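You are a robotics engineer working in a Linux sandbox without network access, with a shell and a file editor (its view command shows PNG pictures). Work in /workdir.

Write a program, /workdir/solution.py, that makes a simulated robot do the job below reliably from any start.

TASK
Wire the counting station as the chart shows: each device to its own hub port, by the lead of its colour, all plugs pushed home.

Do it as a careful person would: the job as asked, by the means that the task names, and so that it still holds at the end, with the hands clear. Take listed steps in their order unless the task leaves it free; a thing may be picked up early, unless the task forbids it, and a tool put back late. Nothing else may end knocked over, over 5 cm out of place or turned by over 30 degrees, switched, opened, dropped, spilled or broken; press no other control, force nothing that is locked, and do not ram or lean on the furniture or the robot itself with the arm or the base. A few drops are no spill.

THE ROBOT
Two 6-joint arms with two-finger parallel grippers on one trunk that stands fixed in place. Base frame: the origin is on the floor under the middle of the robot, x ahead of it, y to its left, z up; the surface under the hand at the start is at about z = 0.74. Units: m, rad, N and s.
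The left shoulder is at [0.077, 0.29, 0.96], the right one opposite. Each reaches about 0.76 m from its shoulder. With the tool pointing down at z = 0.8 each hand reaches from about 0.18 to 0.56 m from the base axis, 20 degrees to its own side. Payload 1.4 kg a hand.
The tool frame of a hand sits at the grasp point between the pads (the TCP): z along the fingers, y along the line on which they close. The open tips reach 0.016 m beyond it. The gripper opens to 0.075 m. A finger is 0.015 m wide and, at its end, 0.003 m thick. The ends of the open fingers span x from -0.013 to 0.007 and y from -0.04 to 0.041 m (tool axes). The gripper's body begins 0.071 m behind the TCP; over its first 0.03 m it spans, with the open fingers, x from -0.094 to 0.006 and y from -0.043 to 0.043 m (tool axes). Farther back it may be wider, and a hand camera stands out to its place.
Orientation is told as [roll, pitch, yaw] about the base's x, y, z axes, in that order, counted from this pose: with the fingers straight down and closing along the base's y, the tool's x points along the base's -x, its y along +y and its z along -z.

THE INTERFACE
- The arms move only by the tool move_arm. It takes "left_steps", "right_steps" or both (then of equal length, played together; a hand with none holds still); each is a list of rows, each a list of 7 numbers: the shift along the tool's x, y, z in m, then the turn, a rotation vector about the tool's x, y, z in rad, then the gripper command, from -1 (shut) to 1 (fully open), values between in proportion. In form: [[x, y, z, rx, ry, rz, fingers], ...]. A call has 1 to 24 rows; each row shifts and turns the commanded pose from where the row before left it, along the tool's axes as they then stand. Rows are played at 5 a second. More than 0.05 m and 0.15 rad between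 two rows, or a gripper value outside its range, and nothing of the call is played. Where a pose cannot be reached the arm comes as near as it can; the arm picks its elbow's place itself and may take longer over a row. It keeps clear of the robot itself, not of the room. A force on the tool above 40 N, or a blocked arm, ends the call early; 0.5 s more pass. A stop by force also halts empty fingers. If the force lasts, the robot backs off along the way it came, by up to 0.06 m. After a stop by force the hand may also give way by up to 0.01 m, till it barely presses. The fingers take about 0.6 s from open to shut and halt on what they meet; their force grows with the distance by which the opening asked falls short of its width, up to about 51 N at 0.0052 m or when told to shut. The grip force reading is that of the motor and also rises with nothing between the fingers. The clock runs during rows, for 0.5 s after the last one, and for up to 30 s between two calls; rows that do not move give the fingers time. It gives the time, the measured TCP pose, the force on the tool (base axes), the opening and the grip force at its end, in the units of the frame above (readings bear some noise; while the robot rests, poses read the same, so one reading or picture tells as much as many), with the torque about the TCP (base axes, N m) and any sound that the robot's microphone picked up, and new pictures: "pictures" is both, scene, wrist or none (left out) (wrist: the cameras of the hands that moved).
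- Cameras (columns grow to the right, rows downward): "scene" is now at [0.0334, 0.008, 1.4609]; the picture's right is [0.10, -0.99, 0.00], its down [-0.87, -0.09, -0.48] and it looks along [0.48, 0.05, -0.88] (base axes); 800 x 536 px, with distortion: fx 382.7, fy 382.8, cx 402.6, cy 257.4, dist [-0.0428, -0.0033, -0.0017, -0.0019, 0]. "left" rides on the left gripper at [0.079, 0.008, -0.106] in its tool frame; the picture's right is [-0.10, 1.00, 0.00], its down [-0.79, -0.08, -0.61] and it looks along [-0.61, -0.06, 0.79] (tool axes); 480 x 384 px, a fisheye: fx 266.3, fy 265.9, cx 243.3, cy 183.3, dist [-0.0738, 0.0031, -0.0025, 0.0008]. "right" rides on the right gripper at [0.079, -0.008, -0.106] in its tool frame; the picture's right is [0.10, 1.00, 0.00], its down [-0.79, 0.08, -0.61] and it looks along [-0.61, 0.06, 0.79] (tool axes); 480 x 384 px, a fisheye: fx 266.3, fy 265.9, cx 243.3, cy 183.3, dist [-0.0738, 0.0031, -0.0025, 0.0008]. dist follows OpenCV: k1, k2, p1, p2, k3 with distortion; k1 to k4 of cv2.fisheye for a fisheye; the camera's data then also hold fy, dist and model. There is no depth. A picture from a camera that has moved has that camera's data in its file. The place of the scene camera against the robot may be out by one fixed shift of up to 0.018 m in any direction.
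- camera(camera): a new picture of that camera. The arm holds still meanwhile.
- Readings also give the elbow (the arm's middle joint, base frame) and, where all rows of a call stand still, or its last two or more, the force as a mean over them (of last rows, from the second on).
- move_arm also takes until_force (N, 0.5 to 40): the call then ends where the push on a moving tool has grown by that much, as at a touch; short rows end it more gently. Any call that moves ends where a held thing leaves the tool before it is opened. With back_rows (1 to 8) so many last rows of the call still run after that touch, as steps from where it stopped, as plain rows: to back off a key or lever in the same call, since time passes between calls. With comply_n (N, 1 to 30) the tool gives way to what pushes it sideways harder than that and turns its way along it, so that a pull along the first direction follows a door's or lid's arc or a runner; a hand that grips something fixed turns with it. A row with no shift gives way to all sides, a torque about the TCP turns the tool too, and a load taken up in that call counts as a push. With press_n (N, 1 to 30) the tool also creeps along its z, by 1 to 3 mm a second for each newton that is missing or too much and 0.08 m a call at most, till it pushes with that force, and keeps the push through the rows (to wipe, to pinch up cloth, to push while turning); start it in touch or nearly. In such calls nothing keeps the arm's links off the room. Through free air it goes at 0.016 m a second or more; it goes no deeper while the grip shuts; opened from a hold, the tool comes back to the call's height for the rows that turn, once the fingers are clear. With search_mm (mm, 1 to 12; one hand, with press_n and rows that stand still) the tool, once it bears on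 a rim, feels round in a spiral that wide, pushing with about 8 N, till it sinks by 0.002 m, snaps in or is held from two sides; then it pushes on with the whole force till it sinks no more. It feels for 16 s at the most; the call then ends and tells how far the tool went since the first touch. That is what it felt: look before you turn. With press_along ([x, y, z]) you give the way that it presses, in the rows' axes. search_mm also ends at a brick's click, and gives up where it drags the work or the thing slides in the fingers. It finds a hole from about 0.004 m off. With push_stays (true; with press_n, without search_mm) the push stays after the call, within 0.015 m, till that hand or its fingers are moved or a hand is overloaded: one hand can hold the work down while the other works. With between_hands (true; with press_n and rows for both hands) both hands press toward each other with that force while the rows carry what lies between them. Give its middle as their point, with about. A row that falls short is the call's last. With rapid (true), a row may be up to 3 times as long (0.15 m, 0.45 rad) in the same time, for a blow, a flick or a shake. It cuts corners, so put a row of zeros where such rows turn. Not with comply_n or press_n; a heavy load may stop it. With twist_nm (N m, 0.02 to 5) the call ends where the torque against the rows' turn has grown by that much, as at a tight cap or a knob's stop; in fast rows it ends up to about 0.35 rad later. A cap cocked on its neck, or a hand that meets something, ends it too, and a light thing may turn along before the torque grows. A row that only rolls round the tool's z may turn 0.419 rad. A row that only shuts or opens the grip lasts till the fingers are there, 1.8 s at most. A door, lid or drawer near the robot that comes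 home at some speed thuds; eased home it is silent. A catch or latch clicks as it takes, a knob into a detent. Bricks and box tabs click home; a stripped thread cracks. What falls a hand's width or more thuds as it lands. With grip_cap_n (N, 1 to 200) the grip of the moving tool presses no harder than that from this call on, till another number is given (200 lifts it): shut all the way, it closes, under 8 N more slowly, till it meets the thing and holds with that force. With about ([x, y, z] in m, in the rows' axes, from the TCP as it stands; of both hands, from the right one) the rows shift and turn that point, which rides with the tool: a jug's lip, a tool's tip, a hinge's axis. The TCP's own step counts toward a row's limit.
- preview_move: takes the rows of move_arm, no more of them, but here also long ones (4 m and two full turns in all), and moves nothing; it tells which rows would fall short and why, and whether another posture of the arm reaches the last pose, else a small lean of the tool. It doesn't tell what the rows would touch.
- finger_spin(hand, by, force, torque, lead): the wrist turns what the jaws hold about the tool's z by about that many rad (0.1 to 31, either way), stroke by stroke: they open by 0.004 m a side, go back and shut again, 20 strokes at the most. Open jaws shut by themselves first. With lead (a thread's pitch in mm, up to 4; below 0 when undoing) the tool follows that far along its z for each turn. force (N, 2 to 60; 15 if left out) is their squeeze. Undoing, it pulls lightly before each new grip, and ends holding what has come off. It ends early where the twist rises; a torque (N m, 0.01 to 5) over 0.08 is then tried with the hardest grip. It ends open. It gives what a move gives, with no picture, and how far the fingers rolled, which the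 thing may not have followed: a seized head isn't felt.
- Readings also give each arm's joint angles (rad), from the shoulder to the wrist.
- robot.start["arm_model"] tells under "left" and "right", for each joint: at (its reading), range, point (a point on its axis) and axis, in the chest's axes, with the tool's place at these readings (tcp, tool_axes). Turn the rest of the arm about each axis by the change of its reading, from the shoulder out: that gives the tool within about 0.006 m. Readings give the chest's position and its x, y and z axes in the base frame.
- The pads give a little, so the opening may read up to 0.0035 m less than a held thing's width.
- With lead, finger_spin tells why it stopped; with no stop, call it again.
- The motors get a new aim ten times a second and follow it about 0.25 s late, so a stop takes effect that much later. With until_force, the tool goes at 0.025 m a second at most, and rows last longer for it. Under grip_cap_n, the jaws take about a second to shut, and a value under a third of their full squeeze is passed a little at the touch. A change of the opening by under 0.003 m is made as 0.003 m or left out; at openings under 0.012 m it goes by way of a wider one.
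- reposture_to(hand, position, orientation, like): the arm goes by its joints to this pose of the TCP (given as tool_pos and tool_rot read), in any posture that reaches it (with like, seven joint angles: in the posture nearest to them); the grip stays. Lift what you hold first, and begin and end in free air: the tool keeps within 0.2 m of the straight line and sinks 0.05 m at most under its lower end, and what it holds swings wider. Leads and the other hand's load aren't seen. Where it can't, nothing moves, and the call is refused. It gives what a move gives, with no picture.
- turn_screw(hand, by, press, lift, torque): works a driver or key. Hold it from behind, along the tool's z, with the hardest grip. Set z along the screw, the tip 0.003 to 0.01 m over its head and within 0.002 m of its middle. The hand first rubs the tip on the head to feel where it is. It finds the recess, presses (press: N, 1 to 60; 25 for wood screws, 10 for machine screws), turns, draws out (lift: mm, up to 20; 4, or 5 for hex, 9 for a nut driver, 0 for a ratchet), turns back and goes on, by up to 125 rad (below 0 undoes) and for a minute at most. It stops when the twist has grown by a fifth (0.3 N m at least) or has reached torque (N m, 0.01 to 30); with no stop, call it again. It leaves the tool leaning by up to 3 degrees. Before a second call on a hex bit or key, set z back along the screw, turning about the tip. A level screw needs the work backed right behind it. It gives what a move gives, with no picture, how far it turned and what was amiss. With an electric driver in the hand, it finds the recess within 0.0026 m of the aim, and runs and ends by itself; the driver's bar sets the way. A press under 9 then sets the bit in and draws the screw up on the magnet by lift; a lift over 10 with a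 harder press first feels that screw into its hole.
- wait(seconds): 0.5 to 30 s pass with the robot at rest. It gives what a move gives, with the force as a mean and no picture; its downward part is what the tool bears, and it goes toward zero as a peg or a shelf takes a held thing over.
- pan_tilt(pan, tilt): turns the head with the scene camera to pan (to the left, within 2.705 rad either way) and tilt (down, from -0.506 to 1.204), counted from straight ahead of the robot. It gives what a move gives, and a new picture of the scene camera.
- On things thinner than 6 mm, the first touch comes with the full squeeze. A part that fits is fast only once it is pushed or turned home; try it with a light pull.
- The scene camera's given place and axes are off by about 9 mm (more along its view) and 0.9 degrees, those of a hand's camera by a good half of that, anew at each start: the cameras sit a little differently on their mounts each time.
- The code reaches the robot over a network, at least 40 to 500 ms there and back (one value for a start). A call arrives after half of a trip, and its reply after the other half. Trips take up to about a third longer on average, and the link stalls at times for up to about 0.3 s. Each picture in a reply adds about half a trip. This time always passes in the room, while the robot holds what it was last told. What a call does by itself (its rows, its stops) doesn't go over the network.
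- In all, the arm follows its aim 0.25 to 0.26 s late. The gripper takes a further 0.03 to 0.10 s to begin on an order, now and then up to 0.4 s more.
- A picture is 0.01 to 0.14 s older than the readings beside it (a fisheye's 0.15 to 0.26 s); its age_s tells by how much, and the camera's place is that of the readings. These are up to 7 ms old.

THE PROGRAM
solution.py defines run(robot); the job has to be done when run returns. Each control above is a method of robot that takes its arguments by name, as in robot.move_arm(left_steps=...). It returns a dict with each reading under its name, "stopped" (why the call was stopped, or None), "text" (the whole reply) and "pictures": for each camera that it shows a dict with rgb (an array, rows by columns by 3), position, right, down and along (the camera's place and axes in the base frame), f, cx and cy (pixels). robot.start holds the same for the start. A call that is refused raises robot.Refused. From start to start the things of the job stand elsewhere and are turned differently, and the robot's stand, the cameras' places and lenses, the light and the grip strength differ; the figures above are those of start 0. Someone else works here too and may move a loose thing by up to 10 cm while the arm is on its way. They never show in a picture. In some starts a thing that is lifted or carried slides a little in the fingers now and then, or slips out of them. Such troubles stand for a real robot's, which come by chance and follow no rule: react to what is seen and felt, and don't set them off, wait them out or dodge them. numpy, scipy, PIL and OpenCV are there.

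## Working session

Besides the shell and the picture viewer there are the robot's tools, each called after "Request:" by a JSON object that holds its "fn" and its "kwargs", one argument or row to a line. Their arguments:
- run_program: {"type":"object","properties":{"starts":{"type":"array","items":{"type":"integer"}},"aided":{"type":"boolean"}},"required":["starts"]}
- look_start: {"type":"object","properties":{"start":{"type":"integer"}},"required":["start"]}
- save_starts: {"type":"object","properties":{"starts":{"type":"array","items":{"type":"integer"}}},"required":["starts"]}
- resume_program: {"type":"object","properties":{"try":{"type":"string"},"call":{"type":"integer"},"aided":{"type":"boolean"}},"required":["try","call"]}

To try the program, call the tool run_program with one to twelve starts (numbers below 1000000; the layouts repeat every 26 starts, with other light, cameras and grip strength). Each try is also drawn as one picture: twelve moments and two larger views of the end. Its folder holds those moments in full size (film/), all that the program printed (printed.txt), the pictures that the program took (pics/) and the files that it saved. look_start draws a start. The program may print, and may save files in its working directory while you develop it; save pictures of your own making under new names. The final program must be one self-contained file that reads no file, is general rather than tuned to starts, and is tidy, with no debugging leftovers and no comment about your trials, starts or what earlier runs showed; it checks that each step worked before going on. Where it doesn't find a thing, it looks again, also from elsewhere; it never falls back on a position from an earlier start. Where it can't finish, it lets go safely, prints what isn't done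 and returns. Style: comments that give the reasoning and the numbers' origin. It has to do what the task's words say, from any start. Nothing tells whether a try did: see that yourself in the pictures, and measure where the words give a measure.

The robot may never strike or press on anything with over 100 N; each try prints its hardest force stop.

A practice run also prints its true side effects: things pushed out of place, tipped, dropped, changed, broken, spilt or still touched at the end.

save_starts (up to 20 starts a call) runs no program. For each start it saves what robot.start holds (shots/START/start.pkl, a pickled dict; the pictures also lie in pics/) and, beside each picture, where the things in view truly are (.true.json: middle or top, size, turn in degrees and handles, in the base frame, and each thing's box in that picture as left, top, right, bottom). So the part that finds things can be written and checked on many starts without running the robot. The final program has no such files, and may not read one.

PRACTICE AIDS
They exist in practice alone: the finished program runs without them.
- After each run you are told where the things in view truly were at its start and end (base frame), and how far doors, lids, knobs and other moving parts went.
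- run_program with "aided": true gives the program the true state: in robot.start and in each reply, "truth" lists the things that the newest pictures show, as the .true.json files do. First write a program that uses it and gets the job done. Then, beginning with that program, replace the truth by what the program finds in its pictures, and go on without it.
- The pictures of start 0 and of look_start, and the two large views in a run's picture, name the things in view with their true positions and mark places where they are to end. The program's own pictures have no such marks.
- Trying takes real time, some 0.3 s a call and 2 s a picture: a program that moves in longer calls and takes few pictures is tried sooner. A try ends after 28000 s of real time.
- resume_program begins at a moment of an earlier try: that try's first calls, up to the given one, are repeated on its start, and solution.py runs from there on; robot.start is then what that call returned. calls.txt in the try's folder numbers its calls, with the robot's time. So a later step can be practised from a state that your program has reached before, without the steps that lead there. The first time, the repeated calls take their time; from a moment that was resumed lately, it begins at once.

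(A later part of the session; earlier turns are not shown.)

```bash
cd /workdir; sed -n 1,420p dev/sol.py
```

```text
from collections import namedtuple
from copy import copy
from itertools import permutations, product

import cv2
import numpy as np
from scipy.ndimage import map_coordinates
from scipy.spatial import cKDTree
from scipy.spatial.transform import Rotation

# ---------------------------------------------------------------------------
# The station. Its frame lies on the table under the middle of the hub's front:
# x runs into the devices, y to the left, z up. The devices are bolted down with
# their fronts in one plane. Sizes are measured from rectified hand pictures.
# ---------------------------------------------------------------------------
TABLE_Z = 0.74
LABEL_SIZE = (0.0397, 0.0408)   # each port sits in a label of its lead's colour
LABEL_DEPTH = 0.0005    # a label's thickness; from above, its upper edge is seen at the back
LABEL_Z = 0.040         # height of a label's middle
PORT_Z = 0.034          # height of a port's middle
PORTS = [               # name, y, the plug that it takes
    ("feeder", 0.3172, "barrel"), ("scale", 0.1806, "jack"),
    ("hub", 0.066, "flat"), ("hub", 0.022, "flat"),
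    ("hub", -0.022, "flat"), ("hub", -0.066, "flat"),
    ("scanner", -0.1651, "square"), ("printer", -0.2904, "slim")]
DEVICES = np.array([    # boxes as x from, x to, y from, y to, z from, z to, and the radius of their upright edges
    (0, 0.10, 0.270, 0.364, 0, 0.066, 0), (-0.004, 0.106, 0.262, 0.372, 0, 0.118, 0.055),       # feeder and its bowl
    (0, 0.11, 0.125, 0.236, 0, 0.075, 0), (0, 0.07, -0.090, 0.090, 0, 0.066, 0),                # scale, hub
    (0, 0.07, -0.204, -0.126, 0, 0.066, 0), (0.012, 0.068, -0.190, -0.140, 0, 0.142, 0),        # scanner and its head
    (0, 0.11, -0.341, -0.240, 0, 0.066, 0), (0.030, 0.11, -0.340, -0.240, 0, 0.105, 0)])        # printer and its roll
COLOURS = {             # hue from, hue to, least saturation (about half of a plug's own; the table has under 0.1)
    "red": (-28, 20, 0.36), "yellow": (33, 72, 0.40), "green": (88, 168, 0.27), "blue": (192, 255, 0.33)}


class Trouble(Exception):
    """A step did not work; the caller may try it afresh."""


# ---------------------------------------------------------------------------
# Poses: 4 x 4 matrices. A twist is a shift followed by a rotation vector.
# ---------------------------------------------------------------------------
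def turn(vector):
    return cv2.Rodrigues(np.asarray(vector, float))[0]


def rotvec(matrix):
    return Rotation.from_matrix(matrix).as_rotvec()


def pose(rotation=np.eye(3), place=(0, 0, 0)):
    out = np.eye(4)
    out[:3, :3], out[:3, 3] = rotation, place
    return out


def shift(x, y, z):
    return pose(place=(x, y, z))


def inverse(frame):
    return pose(frame[:3, :3].T, -frame[:3, :3].T @ frame[:3, 3])


def apply(frame, points):
    return np.asarray(points, float) @ frame[:3, :3].T + frame[:3, 3]


def twist_pose(twist):
    return pose(turn(twist[3:]), twist[:3])


def pose_twist(frame):
    return np.r_[frame[:3, 3], rotvec(frame[:3, :3])]


def euler(roll, pitch, yaw):
    return turn([0, 0, yaw]) @ turn([0, pitch, 0]) @ turn([roll, 0, 0])


def hand_axes(roll, pitch, yaw):
    return euler(roll, pitch, yaw) @ np.diag([-1.0, 1.0, -1.0])


def hand_angles(frame):
    return Rotation.from_matrix(frame[:3, :3] @ np.diag([-1.0, 1.0, -1.0])).as_euler("xyz")


def raised(frame, height):
    """The pose moved straight up to that height, unless it is higher already."""
    return shift(0, 0, max(0, height - frame[2, 3])) @ frame


def heading(frame):
    return np.arctan2(frame[1, 0], frame[0, 0])


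def tilt(frame):
    """How far a frame's x points down."""
    return -np.arcsin(np.clip(frame[2, 0], -1, 1))


def wrap(angle):
    return (angle + np.pi) % (2 * np.pi) - np.pi


def unit(vectors):
    return vectors / (np.linalg.norm(vectors, axis=-1, keepdims=True) + 1e-12)


# ---------------------------------------------------------------------------
# Pictures
# ---------------------------------------------------------------------------
def sample(image, pixels):
    """Bilinear values of a one-channel image; 0 outside of it."""
    return map_coordinates(image, [pixels[..., 1], pixels[..., 0]], order=1)


class View:
    """One picture with its lens, its colour masks and its camera's pose."""

    def __init__(self, picture):
        self.lens = picture
        axes = np.array([picture["right"], picture["down"], picture["along"]]).T
        self.told = pose(Rotation.from_matrix(axes).as_matrix(), picture["position"])
        self.pose = self.told
        rgb = picture["rgb"].astype(np.float32)
        # Most of what is in view is grey, which gives the camera's colour cast.
        top, low = rgb.max(2), rgb.min(2)
        grey = rgb[(top > 60) & (top < 240) & (top - low < 0.3 * top)]
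        if len(grey):
            rgb /= np.median(grey / grey.mean(1, keepdims=True), axis=0)
        self.rgb = rgb
        smooth = cv2.GaussianBlur(rgb, (0, 0), 0.6)
        hue, saturation, self.value = cv2.split(cv2.cvtColor(smooth / 255, cv2.COLOR_RGB2HSV))
        saturation *= saturation * self.value > 0.075       # the grain of dark things is no colour
        self.tints = {colour: saturation / least * ((hue - a) % 360 < b - a)
                      for colour, (a, b, least) in COLOURS.items()}
        self.masks = {colour: (tint > 1).astype(np.float32) for colour, tint in self.tints.items()}

    def pixels(self, points):
        """Where points given in the camera's own frame appear."""
        lens, (x, y, z) = self.lens, np.moveaxis(np.asarray(points, float), -1, 0)
        d = lens["dist"]
        if lens["model"] == "fisheye":
            radius = np.hypot(x, y) + 1e-12
            angle = np.arctan2(radius, z)
            scale = angle * np.polyval([d[3], d[2], d[1], d[0], 1], np.minimum(angle, 1.6) ** 2) / radius
            u, v = x * scale, y * scale
        else:
            x, y = x / z, y / z
            r2 = np.minimum(x * x + y * y, 2.5)
            scale = np.polyval([d[4], d[1], d[0], 1], r2)
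            u = x * scale + 2 * d[2] * x * y + d[3] * (r2 + 2 * x * x)
            v = y * scale + d[2] * (r2 + 2 * y * y) + 2 * d[3] * x * y
        return np.stack([lens["f"] * u + lens["cx"], lens["fy"] * v + lens["cy"]], -1)

    def project(self, points):
        return self.pixels(apply(inverse(self.pose), points))

    def rays(self, pixels):
        lens = self.lens
        matrix = np.array([[lens["f"], 0, lens["cx"]], [0, lens["fy"], lens["cy"]], [0, 0, 1]])
        undo = cv2.fisheye.undistortPoints if lens["model"] == "fisheye" else cv2.undistortPoints
        flat = undo(np.asarray(pixels, float).reshape(-1, 1, 2), matrix, np.array(lens["dist"], float))
        return np.c_[flat[:, 0], np.ones(len(flat))] @ self.pose[:3, :3].T

    def on_level(self, pixels, height):
        """The points at that height which these pixels show."""
        rays = self.rays(pixels)
        return self.pose[:3, 3] + rays * (height - self.pose[2, 3]) / rays[:, 2:]

    def sees(self, pixels, margin=3):
        rows, columns = self.value.shape
        return np.all((pixels > margin) & (pixels < [columns - 1 - margin, rows - 1 - margin]), axis=-1)

    def edges(self, colour, pixels, normals, reach):
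        """How far along each normal the colour ends, to a part of a pixel; NaN for no edge."""
        # Sheen pales a plug and its glow tints the table, so a fall of the tint is sought, not a level.
        steps = np.arange(-reach - 2, reach + 2.01, 0.5)
        tint = np.minimum(sample(self.tints[colour], pixels[:, None] + steps[:, None] * normals[:, None]), 1.6)
        fall = tint[:, :-4] - tint[:, 4:]
        worth = np.where((tint[:, 4:] < 1) & (fall > 0.4), fall, 0) / (1 + (steps[2:-2] / (reach + 1)) ** 2)
        coarse = steps[2:-2][worth.argmax(1)]
        # The edge lies where the colour is half way from the inner to the outer one.
        fine = coarse[:, None] + np.arange(-2.25, 2.3, 0.25)
        line = pixels[:, None] + fine[..., None] * normals[:, None]
        colours = np.stack([sample(self.rgb[..., c], line) for c in range(3)], -1)
        contrast = colours[:, 0] - colours[:, -1]
        power = (contrast ** 2).sum(1)
        share = ((colours - colours[:, -1:]) * contrast[:, None]).sum(2) / (power[:, None] + 1e-6)
        found = fine[:, 0] + 0.25 * (np.clip(share, 0, 1).sum(1) - 0.5)
        good = (worth.max(1) > 0) & (power > 20 ** 2) & self.sees(line[:, 0]) & self.sees(line[:, -1])
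        return np.where(good, found, np.nan)


def slopes(function, steps):
    """Numerical Jacobian of a function of a vector at zero, and its value there."""
    value = function(np.zeros(len(steps)))
    return np.stack([(function(row) - value) / h for row, h in zip(np.diag(steps), steps)], -1), value


TWIST_STEPS = np.array([1e-5] * 3 + [1e-4] * 3)


# ---------------------------------------------------------------------------
# The labels, as marks that tell where a camera truly is
# ---------------------------------------------------------------------------
class Station:
    def __init__(self, frame, colours):
        self.frame = frame          # in the robot's base frame, as the head camera has it
        self.colours = colours      # of the labels, in the order of PORTS
        along = np.linspace(-0.4, 0.4, 13)
        rim = [(t, s / 2, 0, s) for s in (1, -1) for t in along] + [(s / 2, t, s, 0) for s in (1, -1) for t in along]
        rim = np.array(rim)
        self.rims = [np.c_[(rim[:, 1] + 0.5) * LABEL_DEPTH, [y, LABEL_Z] + rim[:, :2] * LABEL_SIZE]
                     for _, y, _ in PORTS]
        self.outward = np.c_[0 * rim[:, 0], rim[:, 2:]]

    def align(self, view):
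        """Swing the camera until the labels fall on their colours; good to a few pixels."""
        masks = {colour: cv2.GaussianBlur(mask, (0, 0), 2) for colour, mask in view.masks.items()}
        rims = np.array(self.rims)[:, ::3]
        points = apply(inverse(view.pose), np.stack([rims - 0.006 * self.outward[::3],
                                                     rims + 0.006 * self.outward[::3]], 1))
        best = np.zeros(3)
        for spacing, count in ((0.03, (6, 6, 2)), (0.01, (3, 3, 5))):
            grid = np.stack(np.meshgrid(*[np.arange(-n, n + 1) for n in count]), -1).reshape(-1, 3)
            swings = best + grid * spacing
            pixels = view.pixels(np.einsum("lspi,nij->lsnpj", points, Rotation.from_rotvec(swings).as_matrix()))
            score = sum(sample(masks[colour], at[0]).sum(1) - 0.5 * sample(masks[colour], at[1]).sum(1)
                        for colour, at in zip(self.colours, pixels))
            best = swings[score.argmax()]
        view.pose = view.pose @ pose(turn(best))

    def locate(self, view, doubt, hidden=None):
        """Fit view.pose to the labels' edges, given the covariance of its present value.

        Returns what the picture alone says about the pose (information matrix and
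        gradient), and the number of edge points that agree.
        """
        expected, prior = view.pose, np.linalg.inv(doubt)
        spread = view.lens["f"] * np.sqrt(np.trace(doubt[:3, :3]) / 0.18 ** 2 + np.trace(doubt[3:, 3:]))
        if spread > 14:
            self.align(view)
        for reach in ((9, 6, 3, 2) if spread > 4 else (5, 3, 2)):
            points, targets, normals = [np.zeros((0, 3))], [np.zeros((0, 2))], [np.zeros((0, 2))]
            for colour, rim in zip(self.colours, self.rims):
                pixels = view.project(rim)
                if np.ptp(pixels, axis=0).min() < 7 or not view.sees(pixels).any():
                    continue
                tangent = unit(view.project(rim + 1e-3 * np.cross(self.outward, [1, 0, 0])) - pixels)
                normal = tangent[:, ::-1] * [1, -1]
                normal *= np.sign(((pixels - pixels.mean(0)) * normal).sum(1))[:, None]
                found = view.edges(colour, pixels, normal, reach)
                good = np.isfinite(found)
                if hidden is not None:
                    good &= sample(hidden, pixels) < 0.5
                points.append(rim[good])
                targets.append((pixels + found[:, None] * normal)[good])
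                normals.append(normal[good])
            points, targets, normals = map(np.concatenate, (points, targets, normals))
            if len(points) < 20:
                view.pose = expected
                return np.zeros((6, 6)), np.zeros(6), 0
            for _ in range(3):
                jacobian, miss = slopes(lambda twist: (
                    (view.pixels(apply(inverse(view.pose @ twist_pose(twist)), points)) - targets) * normals).sum(1),
                    TWIST_STEPS)
                # Neighbouring edge points err together, so each counts as good to 0.6 px only.
                weight = 1 / (1 + (miss / (0.25 * reach)) ** 2) / 0.6 ** 2
                information, gradient = jacobian.T @ (weight[:, None] * jacobian), jacobian.T @ (weight * miss)
                step = -np.linalg.solve(information + prior,
                                        gradient + prior @ pose_twist(inverse(expected) @ view.pose))
                view.pose = view.pose @ twist_pose(step)
        return information, gradient + information @ step, int((np.abs(miss) < 0.8).sum())


def find_station(view):
    """The station in a head picture: the row of label-sized patches with the ports' spacing."""
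    patches = []
    for colour, mask in view.masks.items():
        solid = cv2.morphologyEx(cv2.morphologyEx(mask, cv2.MORPH_CLOSE, np.ones((3, 3))),
                                 cv2.MORPH_OPEN, np.ones((4, 4)))
        for outline in cv2.findContours(solid.astype(np.uint8), cv2.RETR_EXTERNAL, cv2.CHAIN_APPROX_NONE)[0]:
            points = view.on_level(outline[:, 0], TABLE_Z + LABEL_Z)[:, :2]
            if 0.025 < np.ptp(points[:, 1]) < 0.06 and np.ptp(points[:, 0]) < 0.06:
                patches.append((colour, (points.min(0) + points.max(0)) / 2))
    places = np.array([place for _, place in patches]).reshape(-1, 2)
    offsets = np.array([y for _, y, _ in PORTS])
    best = (np.inf, None, None)
    for place in places:
        for offset in offsets:
            for yaw in np.arange(-0.4, 0.41, 0.02):
                left = np.array([-np.sin(yaw), np.cos(yaw)])
                gaps = np.linalg.norm((place + np.outer(offsets - offset, left))[:, None] - places, axis=2)
                cost = np.minimum(gaps.min(1), 0.02).sum()
                if cost < best[0]:
                    best = (cost, pose(euler(0, 0, yaw), [*(place - offset * left), TABLE_Z]), gaps)
    _, frame, gaps = best
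    if frame is None or (gaps.min(1) < 0.016).sum() < 6:
        return None
    # A label's colour is the one that fills most of it, even if a lead runs across.
    view.pose = inverse(frame) @ view.told
    spots = np.stack(np.meshgrid([0], *[np.linspace(-0.012, 0.012, 7)] * 2), -1).reshape(-1, 3)
    colours = [max(COLOURS, key=lambda c: sample(view.masks[c], view.project(spots + [0, y, LABEL_Z])).sum())
               for y in offsets]
    if not sorted(colours[2:6]) == sorted(colours[:2] + colours[6:]) == sorted(COLOURS):
        return None
    station = Station(frame, colours)
    station.locate(view, HEAD_DOUBT)
    return station


HEAD_DOUBT = np.diag([0.01] * 3 + [0.012] * 3) ** 2    # the head camera's told pose: about 1 cm and 0.7 degrees


# ---------------------------------------------------------------------------
# An arm. Its readings are degrees off, mostly by a fixed error in each joint, by
# sag and by play. Every hand picture that shows labels refines a model of these
# errors, so that poses can be given and read in the station's frame.
# ---------------------------------------------------------------------------
JOINTS = [0, 1, 3, 4, 5, 6]     # the readings list seven; the third is a dummy
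OPEN_WIDTH = 0.075
LIGHT_GRIP, FIRM_GRIP = 14, 200     # N; fingers that close on the table could wedge the hand with their full force
PLAY = 0.0025                   # half the play in the base joint, rad
OFFSETS, SAG, LAG, MOUNT, STAND = slice(0, 6), slice(6, 12), 12, slice(13, 19), slice(19, 25)
USUAL_ERRORS = np.r_[np.zeros(6), 0, 0.009, 0.002, 0.03, 0.06, 0, PLAY, np.zeros(12)]
ERROR_SPREAD = np.r_[0.015, 0.015, 0.015, 0.05, 0.05, 0.07,         # joint zeros, rad
                     1e-6, 0.01, 0.01, 0.06, 0.06, 0.06,            # sag, rad for each m of lever
                     0.001,                                         # play
                     [0.004] * 3, [0.006] * 3,                      # hand camera on its mount
                     0.015, 0.015, 0.003, 0.004, 0.003, 0.015]      # robot against the station
STIFFNESS = np.array([80, 80, 80, 10, 10, 10])      # N m for each rad that a joint trails its command
FRICTION_SPAN = np.array([0.012, 0.022, 0.022, 0.016, 0.008, 0.008])   # a joint may stay put while its command turns this far
JOINT_SCATTER = np.array([0.001, 0.0007, 0.001, 0.002, 0.002, 0.002])   # what the model leaves, rad
FINGERTIPS = np.array([[0.005, 0.039, 0.016], [0.005, -0.039, 0.016]])  # the open fingers' ends, as the camera sees them
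FINGER_END = FINGERTIPS.mean(0)
SAFE_Z = 0.15                   # with the tool this high, the whole hand clears every device


def finger_outline(opening):
    """Corners of one finger in the tool's frame, from the hand's pictures and the robot's data."""
    return np.array([(0.005, 0.002, 0.016), (0.005, 0.013, -0.022), (0.008, 0.025, -0.058),
                     (-0.004, 0.002, 0.016), (-0.018, 0.003, -0.001), (-0.088, 0.025, -0.06)]) + [0, opening / 2, 0]


def hand_shape(opening):
    """Spheres (x, y, z, radius) in the tool's frame that outline the hand."""
    tip, knee, heel, toe, nose, brow = finger_outline(opening)
    edges = [(toe, tip), (nose, knee), (brow, heel)]
    body = [((-0.094, y, -0.071), (0.008, y, -0.071)) for y in (0, 0.048)] + [((-0.094, 0.048, -0.1), (0.008, 0.05, -0.1))]
    points = np.concatenate([np.linspace(np.linspace(*a, 12), np.linspace(*b, 12), 12).reshape(-1, 3)
                             for strip in (edges, body) for a, b in zip(strip, strip[1:])])
    points = np.r_[points, points * [1, -1, 1]]
    return np.r_[np.c_[points, np.zeros(len(points))], [CAMERA_BALL, (-0.04, 0, -0.15, 0.05)]]


CAMERA_BALL = (0.079, 0, -0.106, 0.026)


def box_gaps(points, boxes):
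    """Each point's distance from the nearest of these boxes."""
    x, y, z = (np.maximum(boxes[:, 2 * axis] - points[:, axis, None], points[:, axis, None] - boxes[:, 2 * axis + 1])
               for axis in range(3))
    radii = boxes[:, 6]
    across = np.hypot(np.maximum(x + radii, 0), np.maximum(y + radii, 0)) - radii
    return np.hypot(np.maximum(across, 0), np.maximum(z, 0)).min(1)


def twists_at(frame, axes, points):
    """Columns: how the frame moves, in its own axes, for a turn about each of these lines."""
    back = frame[:3, :3].T
    return np.vstack([back @ np.cross(axes, frame[:3, 3] - points).T, back @ axes.T])


class Arm:
    def __init__(self, robot, side):
        self.robot, self.side = robot, side
        self.sign = 1 if side == "left" else -1
        model, start = robot.start["arm_model"][side], robot.start
        chest = pose(np.array(start["chest axes"], float).T, start["chest position"])
        self.home = np.array(model["at"])[JOINTS]
        self.limits = np.array(model["range"])[JOINTS]
        self.points = apply(chest, np.array(model["point"])[JOINTS])
        self.axes = unit(np.array(model["axis"])[JOINTS] @ chest[:3, :3].T)
        self.tool = chest @ pose(Rotation.from_matrix(np.array(model["tool_axes"]).T).as_matrix(), model["tcp"])
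        self.errors = USUAL_ERRORS.copy()
        self.covariance = np.diag(ERROR_SPREAD ** 2)
        self.sightings, self.tip_sightings = [], ([], [])
        self.station = None
        self.base = shift(0, 0, -TABLE_Z)   # the base frame in the station's, once that is found
        self.local = np.eye(4)      # what the last picture showed beyond the model
        self.joints, self.slack = self.home, 0.0
        self.sounds = []
        self.note(start)
        self.command = self.read
        self.opening, self.squeeze = self.width, LIGHT_GRIP

    # -- kinematics ---------------------------------------------------------
    def chain(self, joints):
        """The tool's pose in the base frame, and the joints' axes and points."""
        frame, axes, points = np.eye(4), [], []
        for axis, point, angle in zip(self.axes, self.points, joints - self.home):
            axes.append(frame[:3, :3] @ axis)
            points.append(apply(frame, point))
            rotation = turn(axis * angle)
            frame = frame @ pose(rotation, point - rotation @ point)
        return frame @ self.tool, np.array(axes), np.array(points)

    def true_chain(self, joints, slack):
        """As chain, with the errors and in the station's frame; also each joint's lever for sag."""
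        tool, axes, points = self.chain(joints)
        down, hand = [0, 0, -1], apply(tool, [-0.035, 0, -0.11])
        levers = (axes * np.cross(hand - points, down)).sum(1)
        levers[:3] += (axes[:3] * np.cross(points[3] - points[:3], down)).sum(1)
        true = joints + self.errors[OFFSETS] + self.errors[SAG] * levers
        true[0] -= self.errors[LAG] * slack
        stand = twist_pose(self.errors[STAND]) @ self.base
        true_tool, axes, points = self.chain(true)
        return stand @ true_tool, axes @ stand[:3, :3].T, apply(stand, points), levers, tool
```

```bash
cd /workdir; sed -n 420,700p dev/sol.py
```

```text
        return stand @ true_tool, axes @ stand[:3, :3].T, apply(stand, points), levers, tool

    def solve(self, goal, joints=None, margin=0.03):
        """Joint readings at which the tool truly is at the goal; None if it is out of reach."""
        joints = self.joints if joints is None else joints
        goal = inverse(self.local) @ goal
        for _ in range(40):
            tool, axes, points, _, _ = self.true_chain(joints, self.slack)
            miss = pose_twist(inverse(tool) @ goal)
            if np.abs(miss).max() < 5e-5:
                return joints
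            jacobian = twists_at(tool, axes, points)
            step = np.linalg.solve(jacobian.T @ jacobian + 1e-5 * np.eye(6), jacobian.T @ miss)
            moved = np.clip(joints + step * min(1, 0.5 / np.abs(step).max()),
                            self.limits[:, 0] + margin, self.limits[:, 1] - margin)
            if np.abs(moved - joints).max() < 1e-5:
                break
            joints = moved
        return None

    def reaches(self, *goals, margin=0.08):
        joints = self.home
        for goal in goals:
            # A quick test first: the last joint turns the hand by 2.06 rad from the arm's bearing at most.
            x, y, _ = goal[:3, 3] - apply(self.base, self.points[0])
            if np.hypot(x, y) > 0.68 or abs(hand_angles(goal)[2] - np.arctan2(y, x)) > 2.25:
                return False
            joints = self.solve(goal, joints, margin)
            if joints is None:
                return False
        return True

    def clearance(self, tool, opening, boxes):
        """The hand's least distance from the boxes, the table (but for the fingers) and the robot's own stand."""
        shape = hand_shape(opening)
        points, radii = apply(tool, shape[:, :3]), shape[:, 3]
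        # The stand's plate begins 0.16 m ahead of the base's origin and is 0.83 m high; the arm keeps off it.
        x, y, z = apply(inverse(self.base), points).T
        stand = np.maximum(np.maximum(x - 0.165, z - 0.835), np.abs(y) - 0.43) - radii
        table = (points[:, 2] - radii)[shape[:, 2] < -0.03]
        return min((box_gaps(points, boxes) - radii).min(), stand.min(), table.min() - 0.004)

    # -- readings -----------------------------------------------------------
    def note(self, reply):
        side = self.side
        joints = np.array(reply[side + "_joint angles"])[JOINTS]
        self.slack = np.clip(self.slack + (joints[0] - self.joints[0]) / PLAY, -1, 1)
        self.joints = joints
        self.read = pose(hand_axes(*reply[side + "_tool_rot"]), reply[side + "_tool_pos"])
        self.width = reply[side + "_width"]
        if reply.get("heard"):
            self.sounds.append(str(reply["heard"]))

    @property
    def pose(self):
        true, _, _, _, told = self.true_chain(self.joints, self.slack)
        return self.local @ true @ inverse(told) @ self.read

    def camera_model(self, joints, slack, told_camera):
        """The camera's modelled pose, its Jacobian in the errors, and the scatter around it."""
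        true, axes, points, levers, told = self.true_chain(joints, slack)
        camera = true @ inverse(told) @ told_camera @ twist_pose(self.errors[MOUNT])
        by_joint = twists_at(camera, axes, points)
        jacobian = np.c_[by_joint, by_joint * levers, -slack * by_joint[:, 0], np.eye(6),
                         np.vstack([camera[:3, :3].T, np.zeros((3, 3))]),
                         twists_at(camera, np.eye(3), np.zeros((3, 3)))]
        scatter = (by_joint * JOINT_SCATTER ** 2) @ by_joint.T + np.diag([2e-4] * 3 + [5e-4] * 3) ** 2
        return camera, jacobian, scatter

    def look(self, reply=None, hidden=None, learn=True):
        """A hand picture, located against the labels. The model learns from it, unless a load bends the arm."""
        if reply is None or self.side not in reply["pictures"]:
            reply = self.robot.camera(camera=self.side)
        view = View(reply["pictures"][self.side])
        state = (self.joints, self.slack, view.told)
        self.told_mount = inverse(self.read) @ view.told
        view.pose, jacobian, scatter = self.camera_model(*state)
        doubt = jacobian @ self.covariance @ jacobian.T + scatter
        information, gradient, view.marks = self.station.locate(view, doubt, hidden and hidden(view))
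        if view.marks >= 25:
            if learn:
                keep = np.eye(6) - information @ np.linalg.inv(information + np.linalg.inv(scatter))
                self.sightings.append((state, view.pose, keep @ information, keep @ gradient))
                self.calibrate()
            self.local = view.pose @ inverse(self.camera_model(*state)[0])
        else:
            view.pose = self.local @ self.camera_model(*state)[0]
        return view

    def finger_mask(self, view):
        """The pixels of a picture, this hand's or the other's, that the fingers cover."""
        canvas = np.zeros(view.value.shape, np.float32)
        for side in (1, -1):
            outline = finger_outline(self.width)
            inner = outline * [1, 0, 1] + [0, self.width / 2, 0]
            paint(canvas, view.project(apply(self.pose, np.r_[outline, inner] * [1, side, 1])))
        return canvas

    @property
    def mount(self):
        """The camera in the tool's frame."""
        return self.told_mount @ twist_pose(self.errors[MOUNT])

    def note_fingertips(self, view):
        """Find the open fingers' ends against the table: they tie the camera to the tool."""
        grid = np.stack(np.meshgrid(*[np.arange(-30, 30, 0.25)] * 2), -1)
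        for tip, sightings in zip(FINGERTIPS, self.tip_sightings):
            expected, behind = view.pixels(apply(inverse(self.mount), [tip, tip - [0, 0, 0.01]]))
            if not -0.24 < view.on_level(expected, 0)[0, 0] < -0.03:
                continue
            ahead = unit(expected - behind)
            pixels = expected + grid[..., :1] * ahead + grid[..., 1:] * ahead[::-1] * [1, -1]
            value = sample(view.value, pixels)
            dark, bright = np.percentile(value, 2), np.median(value[:, -40:])
            _, parts = cv2.connectedComponents((value < 0.55 * dark + 0.45 * bright).astype(np.uint8))
            finger = parts == np.bincount(parts[:, 0], minlength=2)[1:].argmax() + 1
            widths = finger.sum(0)
            end = int((widths > 4).sum())
            # A finger is a narrow wedge; anything else is dark background that merged with it.
            if bright > 1.7 * dark and 50 < end < 225 and 12 < widths[end - 16] < 44 > widths[end - 48] / 1.7:
                sightings.append(pixels[int(round(np.nonzero(finger[:, end - 16:end])[0].mean())), end])
        self.eye = view
        self.calibrate()

    def fingertip_pixels(self):
        """The ends' places in the picture, once two sightings of each agree."""
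        places = []
        for sightings in map(np.array, self.tip_sightings):
            agreeing = [sightings[np.linalg.norm(sightings - one, axis=1) < 1.5] for one in sightings]
            if max(map(len, agreeing), default=0) < 2:
                return None
            places.append(max(agreeing, key=len).mean(0))
        return np.array(places)

    def calibrate(self):
        """Least squares of the arm's errors over all pictures so far."""
        tips = self.fingertip_pixels()
        for _ in range(3 if len(self.sightings) < 8 else 1):
            information = np.diag(ERROR_SPREAD ** -2.0)
            gradient = information @ (self.errors - USUAL_ERRORS)
            for state, seen, weight, slope in self.sightings:
                camera, jacobian, _ = self.camera_model(*state)
                miss = pose_twist(inverse(seen) @ camera)
                trust = 1 / (1 + miss @ weight @ miss / 30)     # pictures in contact or amiss count less
                information += trust * jacobian.T @ weight @ jacobian
                gradient += trust * jacobian.T @ (weight @ miss + slope)
            if tips is not None:
                jacobian, miss = slopes(lambda twist: (self.eye.pixels(
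                    apply(inverse(self.mount @ twist_pose(twist)), FINGERTIPS)) - tips).ravel() / 0.5, TWIST_STEPS)
                information[MOUNT, MOUNT] += jacobian.T @ jacobian
                gradient[MOUNT] += jacobian.T @ miss
            self.covariance = np.linalg.inv(information)
            self.errors = self.errors - self.covariance @ gradient

    # -- motion -------------------------------------------------------------
    def play(self, rows, picture=False, may_stop=False):
        """Send rows of (shift, turn) at the present opening, and follow the commanded pose."""
        grip = float(np.clip(2 * self.opening / OPEN_WIDTH - 1, -1, 1))
        for first in range(0, len(rows), 24):
            part, last = rows[first:first + 24], first + 24 >= len(rows)
            reply = self.robot.move_arm(**{self.side + "_steps": [[*map(float, row), grip] for row in part]},
                                        pictures="wrist" if picture and last else "none", grip_cap_n=self.squeeze)
            self.note(reply)
            for row in part:
                self.command = self.command @ twist_pose(np.asarray(row, float))
            # After a stop the robot goes on from where it is.
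            why = reply["stopped"] or ("out of reach" in reply["text"] and "out of reach")
            if why:
                self.command = self.read
                self.note(self.robot.wait(seconds=0.5))     # it may still be backing off
                if not may_stop:
                    raise Trouble(f"the {self.side} arm stopped ({why})")
                return {"stopped": why, "pictures": {}}
        return reply

    def rows_to(self, commands, speeds):
        """Rows through these commanded poses, in m/s (one for all, or one each); a repeated pose is a pause."""
        rows, now = [], self.command
        for goal, speed in zip(commands, np.broadcast_to(speeds, len(commands))):
            travel, swing = goal[:3, 3] - now[:3, 3], rotvec(now[:3, :3].T @ goal[:3, :3])
            count = int(max(np.linalg.norm(travel) / min(speed / 5, 0.048),
                            np.linalg.norm(swing) / min(speed * 0.9, 0.14)) + 1)
            for _ in range(count):
                rows.append(np.r_[now[:3, :3].T @ travel, swing] / count)
                now = now @ twist_pose(rows[-1])
        return rows

    def nudge(self, x, y, z, speed, picture=False):
        """Shift the hand along the station's axes, as far as it will go."""
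        rows = self.rows_to([inverse(self.base) @ shift(x, y, z) @ self.base @ self.command], speed)
        return self.play(rows + [np.zeros(6)] * picture, picture, may_stop=True)

    def touch_down(self):
        """Lower the hand until a finger's end, or the camera, is on the table. Friction may swallow the first centimetre."""
        for _ in range(3):
            height = min(apply(self.pose, FINGER_END)[2] - abs(self.pose[2, 1]) * self.width / 2,
                         apply(self.pose, CAMERA_BALL[:3])[2] - CAMERA_BALL[3] - 0.002)
            if height < 0.0015 or self.read[2, 3] - self.command[2, 3] > 0.009:     # there, or held up by something
                break
            if self.nudge(0, 0, -height - 0.002, 0.05)["stopped"]:
                break

    def joints_for(self, goal, near=None):
        for joints in (near, self.home):
            joints = self.solve(goal, joints)
            if joints is not None:
                return joints
        raise Trouble(f"the {self.side} hand cannot reach {goal[:3, 3].round(3)}")

    def wind_up(self, joints, point, force):
        """How far the soft joints' commands must lead, for a point of the tool to push with this force."""
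        tool, axes, points, _, _ = self.true_chain(joints, self.slack)
        return np.cross(axes, apply(tool, point) - points) @ force / STIFFNESS

    def move(self, *goals, speed=0.2, rest=0, picture=False):
        """Go through true poses; speed in m/s. The yaw never passes 180 degrees, which no wrist can."""
        commands, now, joints = [], self.pose, self.joints
        for goal in goals:
            a, b = (np.r_[frame[:3, 3], hand_angles(frame)] for frame in (now, goal))
            count = int(max(np.linalg.norm((b - a)[:3]) / min(speed / 5, 0.048),
                            np.linalg.norm((b - a)[3:]) / min(speed * 0.9, 0.14)) * 1.1 + 1)
            way = [joints]
            for point in np.linspace(a, b, count + 1)[1:]:
                way.append(self.solve(pose(hand_axes(*point[3:]), point[:3]), way[-1]))
                if way[-1] is None:     # the straight way leaves the reach; the way by the joints never does
                    way = np.linspace(joints, self.joints_for(goal, joints), count + 1)
                    break
            commands += [self.chain(step)[0] for step in way[1:]]
            now, joints = goal, way[-1]
        return self.play(self.rows_to(commands, speed) + [np.zeros(6)] * (rest + picture), picture)

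    def travel(self, goal, height=SAFE_Z, **options):
        """Straight up, across at that height, and straight down to the goal."""
        self.local = np.eye(4)
        return self.move(self.highest(self.pose, height), self.highest(goal, height), goal, **options)

    def highest(self, frame, height):
        """The pose raised as near to that height as the arm can."""
        for z in np.arange(height, frame[2, 3], -0.02):
            if self.reaches(raised(frame, z), margin=0.04):
                return raised(frame, z)
        return frame

    def grip(self, opening, rest=1, **options):
        self.opening = opening
        return self.play([np.zeros(6)] * rest, **options)

    def settle(self, goal, tolerance=0.0006, tries=5):
        """Friction leaves the tool millimetres off: add what is missing to the command."""
        for _ in range(tries):
            miss = pose_twist(inverse(self.pose) @ goal)
            if np.linalg.norm(miss[:3]) < tolerance and np.linalg.norm(miss[3:]) < 0.02:
                return True
            self.play(self.rows_to([self.command @ twist_pose(0.8 * miss)], 0.05))
        return False

    def park(self):
        """Up and out to the side, clear of the head camera's view and of the other arm."""
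        place, angles = [0.22, 0.47 * self.sign, TABLE_Z + 0.25], [0, -0.3, 0]
        aside = pose(hand_axes(*angles), place)
        if np.linalg.norm(self.read[:3, 3] - place) < 0.03:
            return
        self.local = np.eye(4)
        try:
            self.move(self.highest(self.pose, SAFE_Z), self.base @ aside, speed=0.24)
        except Trouble:     # too near to the robot's own body for the straight way: get clear of the table at least
            self.nudge(0, 0, max(0, SAFE_Z - self.pose[2, 3]), 0.1)
        # This makes the commanded pose exactly known again, whatever stops there were.
        self.note(self.robot.reposture_to(hand=self.side, position=place, orientation=angles))
        self.command = aside


# ---------------------------------------------------------------------------
# Plugs. A plug's frame lies in the middle of its body's front, which is flush
# with the device once it is home; x runs along the metal tip, z is up in the port.
# ---------------------------------------------------------------------------
BODY, CONE = 0.028, 0.009    # lengths of every plug's body and of the cone behind it
LYING_SPREAD = [0.004, 0.004, 0.001, 0.01, 0.03, 0.1]   # how far off a silhouette's match leaves a plug's pose


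class Shape:
```

```bash
cd /workdir; sed -n 700,990p dev/sol.py
```

```text
class Shape:
    """A rounded body with a metal tip before it and a cone for the cable behind it (sizes in mm)."""

    def __init__(self, width, height, corner, tip, tip_width, tip_height):
        self.width, self.height, self.tip = np.array([width, height, tip]) / 1000
        self.round = width == height
        angles = np.radians([a + 90 * quarter for quarter in range(4) for a in (0, 30, 60, 90)])
        ring = np.c_[np.cos(angles), np.sin(angles)]
        centres = np.repeat([[1, 1], [-1, 1], [-1, -1], [1, -1]], 4, 0) * [width / 2 - corner, height / 2 - corner]
        self.body = np.array([[x, *point] for bend in np.radians([0, 45, 90])
                              for x in (corner * (np.sin(bend) - 1), corner * (1 - np.sin(bend)) - 1000 * BODY)
                              for point in centres + ring * corner * np.cos(bend)]) / 1000
        self.cone = np.array([[x, *(point * radius)] for point in ring
                              for x, radius in ((-BODY, 0.004), (-BODY - CONE, 0.0026))])
        self.cable = np.array([[x, *(point * radius)] for point in ring
                               for x, radius in ((-BODY - CONE, 0.0023), (-BODY - CONE - 0.012, 0.005))])
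        self.stub = np.array([[x, *(point * 0.0018)] for point in ring for x in (-BODY - CONE, -BODY - CONE - 0.014)])
        self.metal = np.array([[x, y * tip_width / 2, z * tip_height / 2]
                               for x in (0, tip) for y in (1, -1) for z in (1, -1)]) / 1000
        self.middle = np.array([-BODY / 2, 0, 0])

    def extent(self, angle):
        """Its size across, in a direction that is rolled by this angle from its width."""
        return self.width if self.round else self.width * abs(np.cos(angle)) + self.height * abs(np.sin(angle))


SHAPES = {"flat": Shape(16.8, 9.4, 1.9, 9, 12, 4.5), "square": Shape(14.8, 11.9, 1.9, 13, 12, 8),
          "slim": Shape(12.7, 7.8, 1.6, 7, 8.3, 2.6), "barrel": Shape(10.7, 10.7, 3.5, 9, 5.5, 5.5),
          "jack": Shape(9.7, 9.7, 3.1, 14, 3.5, 3.5)}


def hull(pixels):
    """Indices of the convex outline of these pixels."""
    return cv2.convexHull(pixels.astype(np.float32), returnPoints=False)[:, 0]


def depth_inside(pixels, outline):
    """How far inside the convex outline of a set of points each pixel is; below 0 outside."""
    corners = outline[hull(outline)]
    sides = unit(np.roll(corners, -1, 0) - corners)
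    gaps = pixels[:, None] - corners
    return (sides[:, 0] * gaps[..., 1] - sides[:, 1] * gaps[..., 0]).min(1)


def paint(canvas, pixels, value=1.0):
    cv2.fillConvexPoly(canvas, np.round(pixels[hull(pixels)] * 16).astype(np.int32), value, cv2.LINE_8, 4)


class Plug:
    def __init__(self, colour, kind, frame, shape=None):
        self.colour, self.kind, self.frame = colour, kind, frame
        self.shape = shape or SHAPES[kind]
        self.fill = self.score = 0.0    # share and area (mm2) of its silhouette that showed its colour
        self.match = self.support = 0.0     # share and number of its outline's points that the last picture bore out

    @property
    def middle(self):
        return apply(self.frame, self.shape.middle)

    @property
    def roll(self):
        """How far it is rolled about its length."""
        return 0.0 if self.shape.round else np.arctan2(self.frame[2, 1], self.frame[2, 2])

    @property
    def footprint(self):
        """The outline of its body and cone on the table, in mm."""
        points = 1000 * apply(self.frame, np.r_[self.shape.body, self.shape.cone])[:, :2]
        return points[hull(points)].astype(np.float32)

    def silhouette(self, view, margin):
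        canvas = np.zeros(view.value.shape, np.float32)
        for part in (self.shape.body, self.shape.cone, self.shape.stub):
            paint(canvas, view.project(apply(self.frame, part)))
        return cv2.dilate(canvas, np.ones((2 * margin + 1,) * 2))

    def outline(self, view):
        """Points of the plug's frame on its coloured outline, with their pixels and outward normals."""
        shape = self.shape
        body, cone, cable, metal = (view.project(apply(self.frame, part))
                                    for part in (shape.body, shape.cone, shape.cable, shape.metal))
        from_front = apply(inverse(self.frame), view.pose[:3, 3])[0] > 0
        found = []
        for part, pixels, covers in ((shape.body, body, [cone, cable] + [metal] * bool(from_front)),
                                     (shape.cone, cone, [body, cable])):
            order = hull(pixels)
            order = np.r_[order, order[0]]
            sides = np.diff(pixels[order], axis=0)
            run = np.r_[0, np.cumsum(np.linalg.norm(sides, axis=1))]
            stations = np.arange(0.5, run[-1], 1.5)
            points = np.stack([np.interp(stations, run, column) for column in part[order].T], 1)
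            at = view.project(apply(self.frame, points))
            normals = unit(sides[np.searchsorted(run, stations) - 1])[:, ::-1] * [1, -1]
            free = np.all([depth_inside(at, cover) < -1.2 for cover in covers], axis=0)
            found.append((points[free], at[free], normals[free]))
        return [np.concatenate(columns) for columns in zip(*found)]

    def moved(self, frame):
        return Plug(self.colour, self.kind, frame)

    def fit(self, view, spread, reaches=(5, 3, 2, 2), pivot=None, hidden=None):
        """Refine the pose on the colour's edges; spread is its doubt, as a twist of the pivot's frame."""
        expected = pose(euler(0, 0, heading(self.frame)), self.middle) if pivot is None else pivot
        centre, prior = inverse(self.frame) @ expected, np.diag(np.asarray(spread, float) ** -2)
        for reach in reaches:
            points, pixels, normals = self.outline(view)
            shown = np.ones(len(pixels), bool) if hidden is None else sample(hidden, pixels) < 0.5
            found = view.edges(self.colour, pixels, normals, reach)
            good = np.isfinite(found) & shown
            if good.sum() < 8:
                self.match = self.support = 0.0
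                return self
            points, normals = apply(inverse(centre), points[good]), normals[good]
            targets = pixels[good] + found[good, None] * normals
            for _ in range(2):
                now = self.frame @ centre
                jacobian, miss = slopes(lambda twist: (
                    (view.project(apply(now @ twist_pose(twist), points)) - targets) * normals).sum(1), TWIST_STEPS)
                weight = 1 / (1 + (miss / (0.3 * reach)) ** 2) / 0.7 ** 2
                step = -np.linalg.solve(jacobian.T @ (weight[:, None] * jacobian) + prior,
                                        jacobian.T @ (weight * miss) + prior @ pose_twist(inverse(expected) @ now))
                self.frame = now @ twist_pose(step) @ inverse(centre)
        self.support = np.exp(-((miss + jacobian @ step) / 0.9) ** 2).sum()
        self.match = self.support / shown.sum()
        if self.frame[2, 2] < 0:    # every plug here also fits upside down, so its upper side counts as its top
            self.frame = self.frame @ pose(turn([np.pi, 0, 0]))
        return self

    def fit_lying(self, view, doubt, hidden=None):
        """The best fit near this plug's place. Its springy cable may hold its back up or keep it rolled."""
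        spread = [doubt, doubt, 0.001, 0.01 if self.shape.round else 0.12, 0.08, 0.08]

        def trial(roll, angle=0.0, lift=0.0):
            level = lying(self.colour, self.kind, self.middle, heading(self.frame), roll).frame
            nose = pose(euler(0, 0, heading(level)), level[:3, 3] * [1, 1, 0])
            return (self.moved(nose @ pose(turn([0, angle, 0]), [0, 0, lift]) @ inverse(nose) @ level)
                    .fit(view, spread, pivot=nose @ shift(0, 0, lift), hidden=hidden))

        def best(fits):
            return max(fits, key=lambda plug: plug.match - 25 * plug.middle[2])     # in doubt, it lies low

        rolled = best(map(trial, (0,) if self.shape.round else (0, 0.3, -0.3, 0.7, -0.7, 1.15, -1.15, np.pi / 2)))
        return best([rolled] + [trial(roll, *pitched) for roll in {0, rolled.roll}
                                for pitched in ((0.14, 0), (0.28, 0), (0.42, 0.002), (-0.14, 0.004))])

    def found_again(self, view, hidden=None):
        """As fit_lying, for a plug whose place is known to half a centimetre only."""
        plug = self.fit_lying(view, 0.004, hidden)
        if plug.match > 0.75:
            return plug
        return max((self.moved(shift(x, y, 0) @ self.frame).fit_lying(view, 0.003, hidden)
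                    for x, y in product((-0.005, 0, 0.005), repeat=2)), key=lambda plug: plug.match)


class Pair(Plug):
    """A lead's two plugs side by side. A hand can take them as one, so that no end is left to swing about."""

    def __init__(self, plugs):
        axes = euler(0, 0, heading(plugs[0].frame + plugs[1].frame))
        (x0, y0, _), (x1, y1, _) = (plug.middle @ axes for plug in plugs)
        sides = [y + side * plug.shape.extent(plug.roll) / 2 for y, plug in zip((y0, y1), plugs) for side in (1, -1)]
        frame = pose(axes, axes @ [(x0 + x1 + BODY) / 2, (min(sides) + max(sides)) / 2, 0.005])
        super().__init__(plugs[0].colour, "pair", frame, Shape(1000 * np.ptp(sides), 10, 2, 0, 0, 0))
        self.plugs, self.gap = plugs, np.ptp(sorted(sides)[1:3])
        self.match = min(plug.match for plug in plugs)
        # The fingers must pass on both sides, and then have both bodies between their pads.
        self.tidy = (self.shape.width < OPEN_WIDTH - 0.006 and abs(x0 - x1) < 0.014
                     and abs(wrap(heading(plugs[0].frame) - heading(plugs[1].frame))) < 0.8)

    def covers(self, view, hidden):
        """For each plug, what hides its outline: its mate, where the two are close."""
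        return [np.maximum(hidden, mate.silhouette(view, 1) * (self.gap < 0.006)) for mate in self.plugs[::-1]]

    def fit_lying(self, view, doubt, hidden=0):
        return Pair([plug.fit_lying(view, doubt, cover) for plug, cover in zip(self.plugs, self.covers(view, hidden))])

    def found_again(self, view, hidden=0):
        return Pair([plug.found_again(view, cover) for plug, cover in zip(self.plugs, self.covers(view, hidden))])

    def squeezed(self, frame):
        """The pair as it lies once the fingers have pushed it together at this frame."""
        left, right = sorted(self.plugs, key=lambda plug: -plug.middle @ self.frame[:3, 1])
        return side_by_side(self.colour, (left.kind, right.kind), apply(frame, self.shape.middle), heading(frame))


def lying(colour, kind, middle, yaw, roll=0.0):
    shape = SHAPES[kind]
    frame = pose(euler(roll, 0, yaw), [middle[0], middle[1], shape.extent(np.pi / 2 - roll) / 2])
    return Plug(colour, kind, frame @ shift(*-shape.middle))


def side_by_side(colour, kinds, middle, yaw):
    """Two plugs, from the left, as they lie when a hand has let go of them: their cables spring them 2 mm apart."""
    offsets = SHAPES[kinds[1]].width / 2 + 0.001, -SHAPES[kinds[0]].width / 2 - 0.001
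    return Pair([lying(colour, kind, middle + euler(0, 0, yaw)[:, 1] * offset, yaw) for kind, offset in zip(kinds, offsets)])


def device_mask(view):
    """The pixels that show devices above a lying plug's height: their labels have the plugs' colours."""
    rows, columns = view.value.shape
    rays = view.rays(np.stack(np.meshgrid(np.arange(0.5, columns, 2), np.arange(0.5, rows, 2)), -1))
    hit = np.zeros(len(rays), bool)
    for x0, x1, y0, y1, z0, z1, _ in DEVICES:
        a, b = ((corner - view.pose[:3, 3]) / rays for corner in ([x0, y0, max(z0, 0.012)], [x1, y1, z1]))
        hit |= np.maximum(np.minimum(a, b).max(1), 0) < np.maximum(a, b).min(1)
    return cv2.resize(hit.reshape(rows // 2, -1).astype(np.float32), (columns, rows))


def search(view, colour, kinds, hidden, area):
    """Every reading of what may be a plug of this colour in an area (x from, x to, y from, y to)."""
    # Its colour speaks for a plug, grey against it; what is hidden or shows another lead says nothing.
    signed = (view.masks[colour] + sum(view.masks.values()) - 1).clip(max=1) * (1 - hidden)
    # Seen from above in 2 mm cells, a plug is a spot that is thicker than the 4 mm cable.
    grid = np.stack(np.meshgrid(np.arange(area[0], area[1], 0.002), np.arange(area[2], area[3], 0.002), [0.005]), -1)
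    grid = grid[:, :, 0]
    thickness = cv2.GaussianBlur(sample(np.maximum(signed, 0), view.project(grid)), (0, 0), 2.2)
    found = []
    for _ in range(6):
        peak = np.unravel_index(thickness.argmax(), thickness.shape)
        if thickness[peak] < 0.5:
            break
        thickness[np.linalg.norm(grid - grid[peak], axis=2) < 0.016] = 0
        found += match_at(view, signed, colour, kinds, grid[peak])
    return [plug for plug in found if plug.fill > 0.5 and plug.match > 0.4 and plug.middle[0] > area[0]]


def share_out(readings, kinds):
    """One plug of each kind, each in a place of its own, such that they explain the most."""
    def worth(plugs):
        plugs = [plug for plug in plugs if plug]
        shared = cv2.intersectConvexConvex(*(plug.footprint for plug in plugs))[0] if len(plugs) == 2 else 0
        return sum(plug.score for plug in plugs) - 3 * shared

    choices = product(*[[None] + [plug for plug in readings if plug.kind == kind] for kind in kinds])
    return dict(zip(kinds, max(choices, key=worth)))


def match_at(view, signed, colour, kinds, spot):
    """For each kind and way of lying, the plug near the spot whose silhouette covers the most colour."""
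    centre = view.project(spot)
    scale = np.linalg.norm(view.project(spot + 0.001 * view.pose[:3, 0]) - centre)      # px for a mm
    zoom, half, slack = 1.5 / scale, 68, 15     # work at 1.5 px for a mm
    patch = cv2.warpAffine(signed, np.array([[zoom, 0, half + slack - zoom * centre[0]],
                                             [0, zoom, half + slack - zoom * centre[1]]]), (2 * (half + slack) + 1,) * 2)

    def laid(way, middle, yaw):
        if way[1] in SHAPES:
            return side_by_side(colour, way, middle, yaw).plugs
        return [lying(colour, way[0], middle, yaw, way[1])]

    def trial(way, middle, yaw):
        plugs = laid(way, middle, yaw)
        level = plugs[0].middle[2]
        origin = view.project([*middle[:2], level])
        canvas = np.zeros((2 * half + 1,) * 2, np.float32)
        for plug in plugs:
            # The cone and the first of the cable tell the back from the front.
            for part, weight in ((plug.shape.stub, 0.6), (plug.shape.cone, 1), (plug.shape.body, 1)):
                paint(canvas, (view.project(apply(plug.frame, part)) - origin) * zoom + half, weight)
        _, covered, _, at = cv2.minMaxLoc(cv2.matchTemplate(patch, canvas, cv2.TM_CCORR))
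        return covered, covered / canvas.sum(), view.on_level(centre + (np.array(at) - slack) / zoom, level)[0], yaw

    # One plug lies flat or on edge; or the two lie side by side and look like one spot.
    ways = [(kind, roll) for kind in kinds for roll in (0, np.pi / 2)[:2 - SHAPES[kind].round]]
    found = []
    for way in ways + list(permutations(kinds, 2)):
        rough = max((trial(way, spot, yaw) for yaw in np.radians(np.arange(0, 360, 15))), key=lambda result: result[0])
        for back in (0, np.pi):
            covered, fill, middle, yaw = max((trial(way, rough[2], rough[3] + back + change)
                                              for change in (-0.12, 0, 0.12)), key=lambda result: result[0])
            plugs = laid(way, middle, yaw)
            if len(plugs) == 2 and fill < 0.65:
                continue
            for plug, cover in zip(plugs, Pair(plugs).covers(view, 0) if len(plugs) == 2 else [None]):
                share = plug.shape.width / sum(other.shape.width for other in plugs)
                plug.fit(view, LYING_SPREAD, (3, 2, 2), hidden=cover)
                # Standing on edge is the rarer way to lie, so it has to be clearly better.
                worth = (0.6 + 0.4 * plug.match) * (1 - 0.06 * (abs(plug.roll) > 1))
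                plug.fill, plug.score = fill, share * covered / 1.5 ** 2 * worth
                found.append(plug)
    return found


# ---------------------------------------------------------------------------
# Taking a plug, carrying it and pushing it home
# ---------------------------------------------------------------------------
FINGER_ROOM = 0.013     # opening beyond a plug's width: more than the aim's error, less than a neighbour's gap
PAD_GIVE = 0.001        # by this much the opening reads less than a held plug's width
HELD_AT = -0.019        # the rear third is held, so that the fingers stay off the device when the plug is home
MOST_ROLL = 0.4         # rolled any more, the hand's upper finger would close above a lying plug
LEAN_STEP = 0.006       # so much higher may one finger end than the other: under the thinnest plug's 7.8 mm
```

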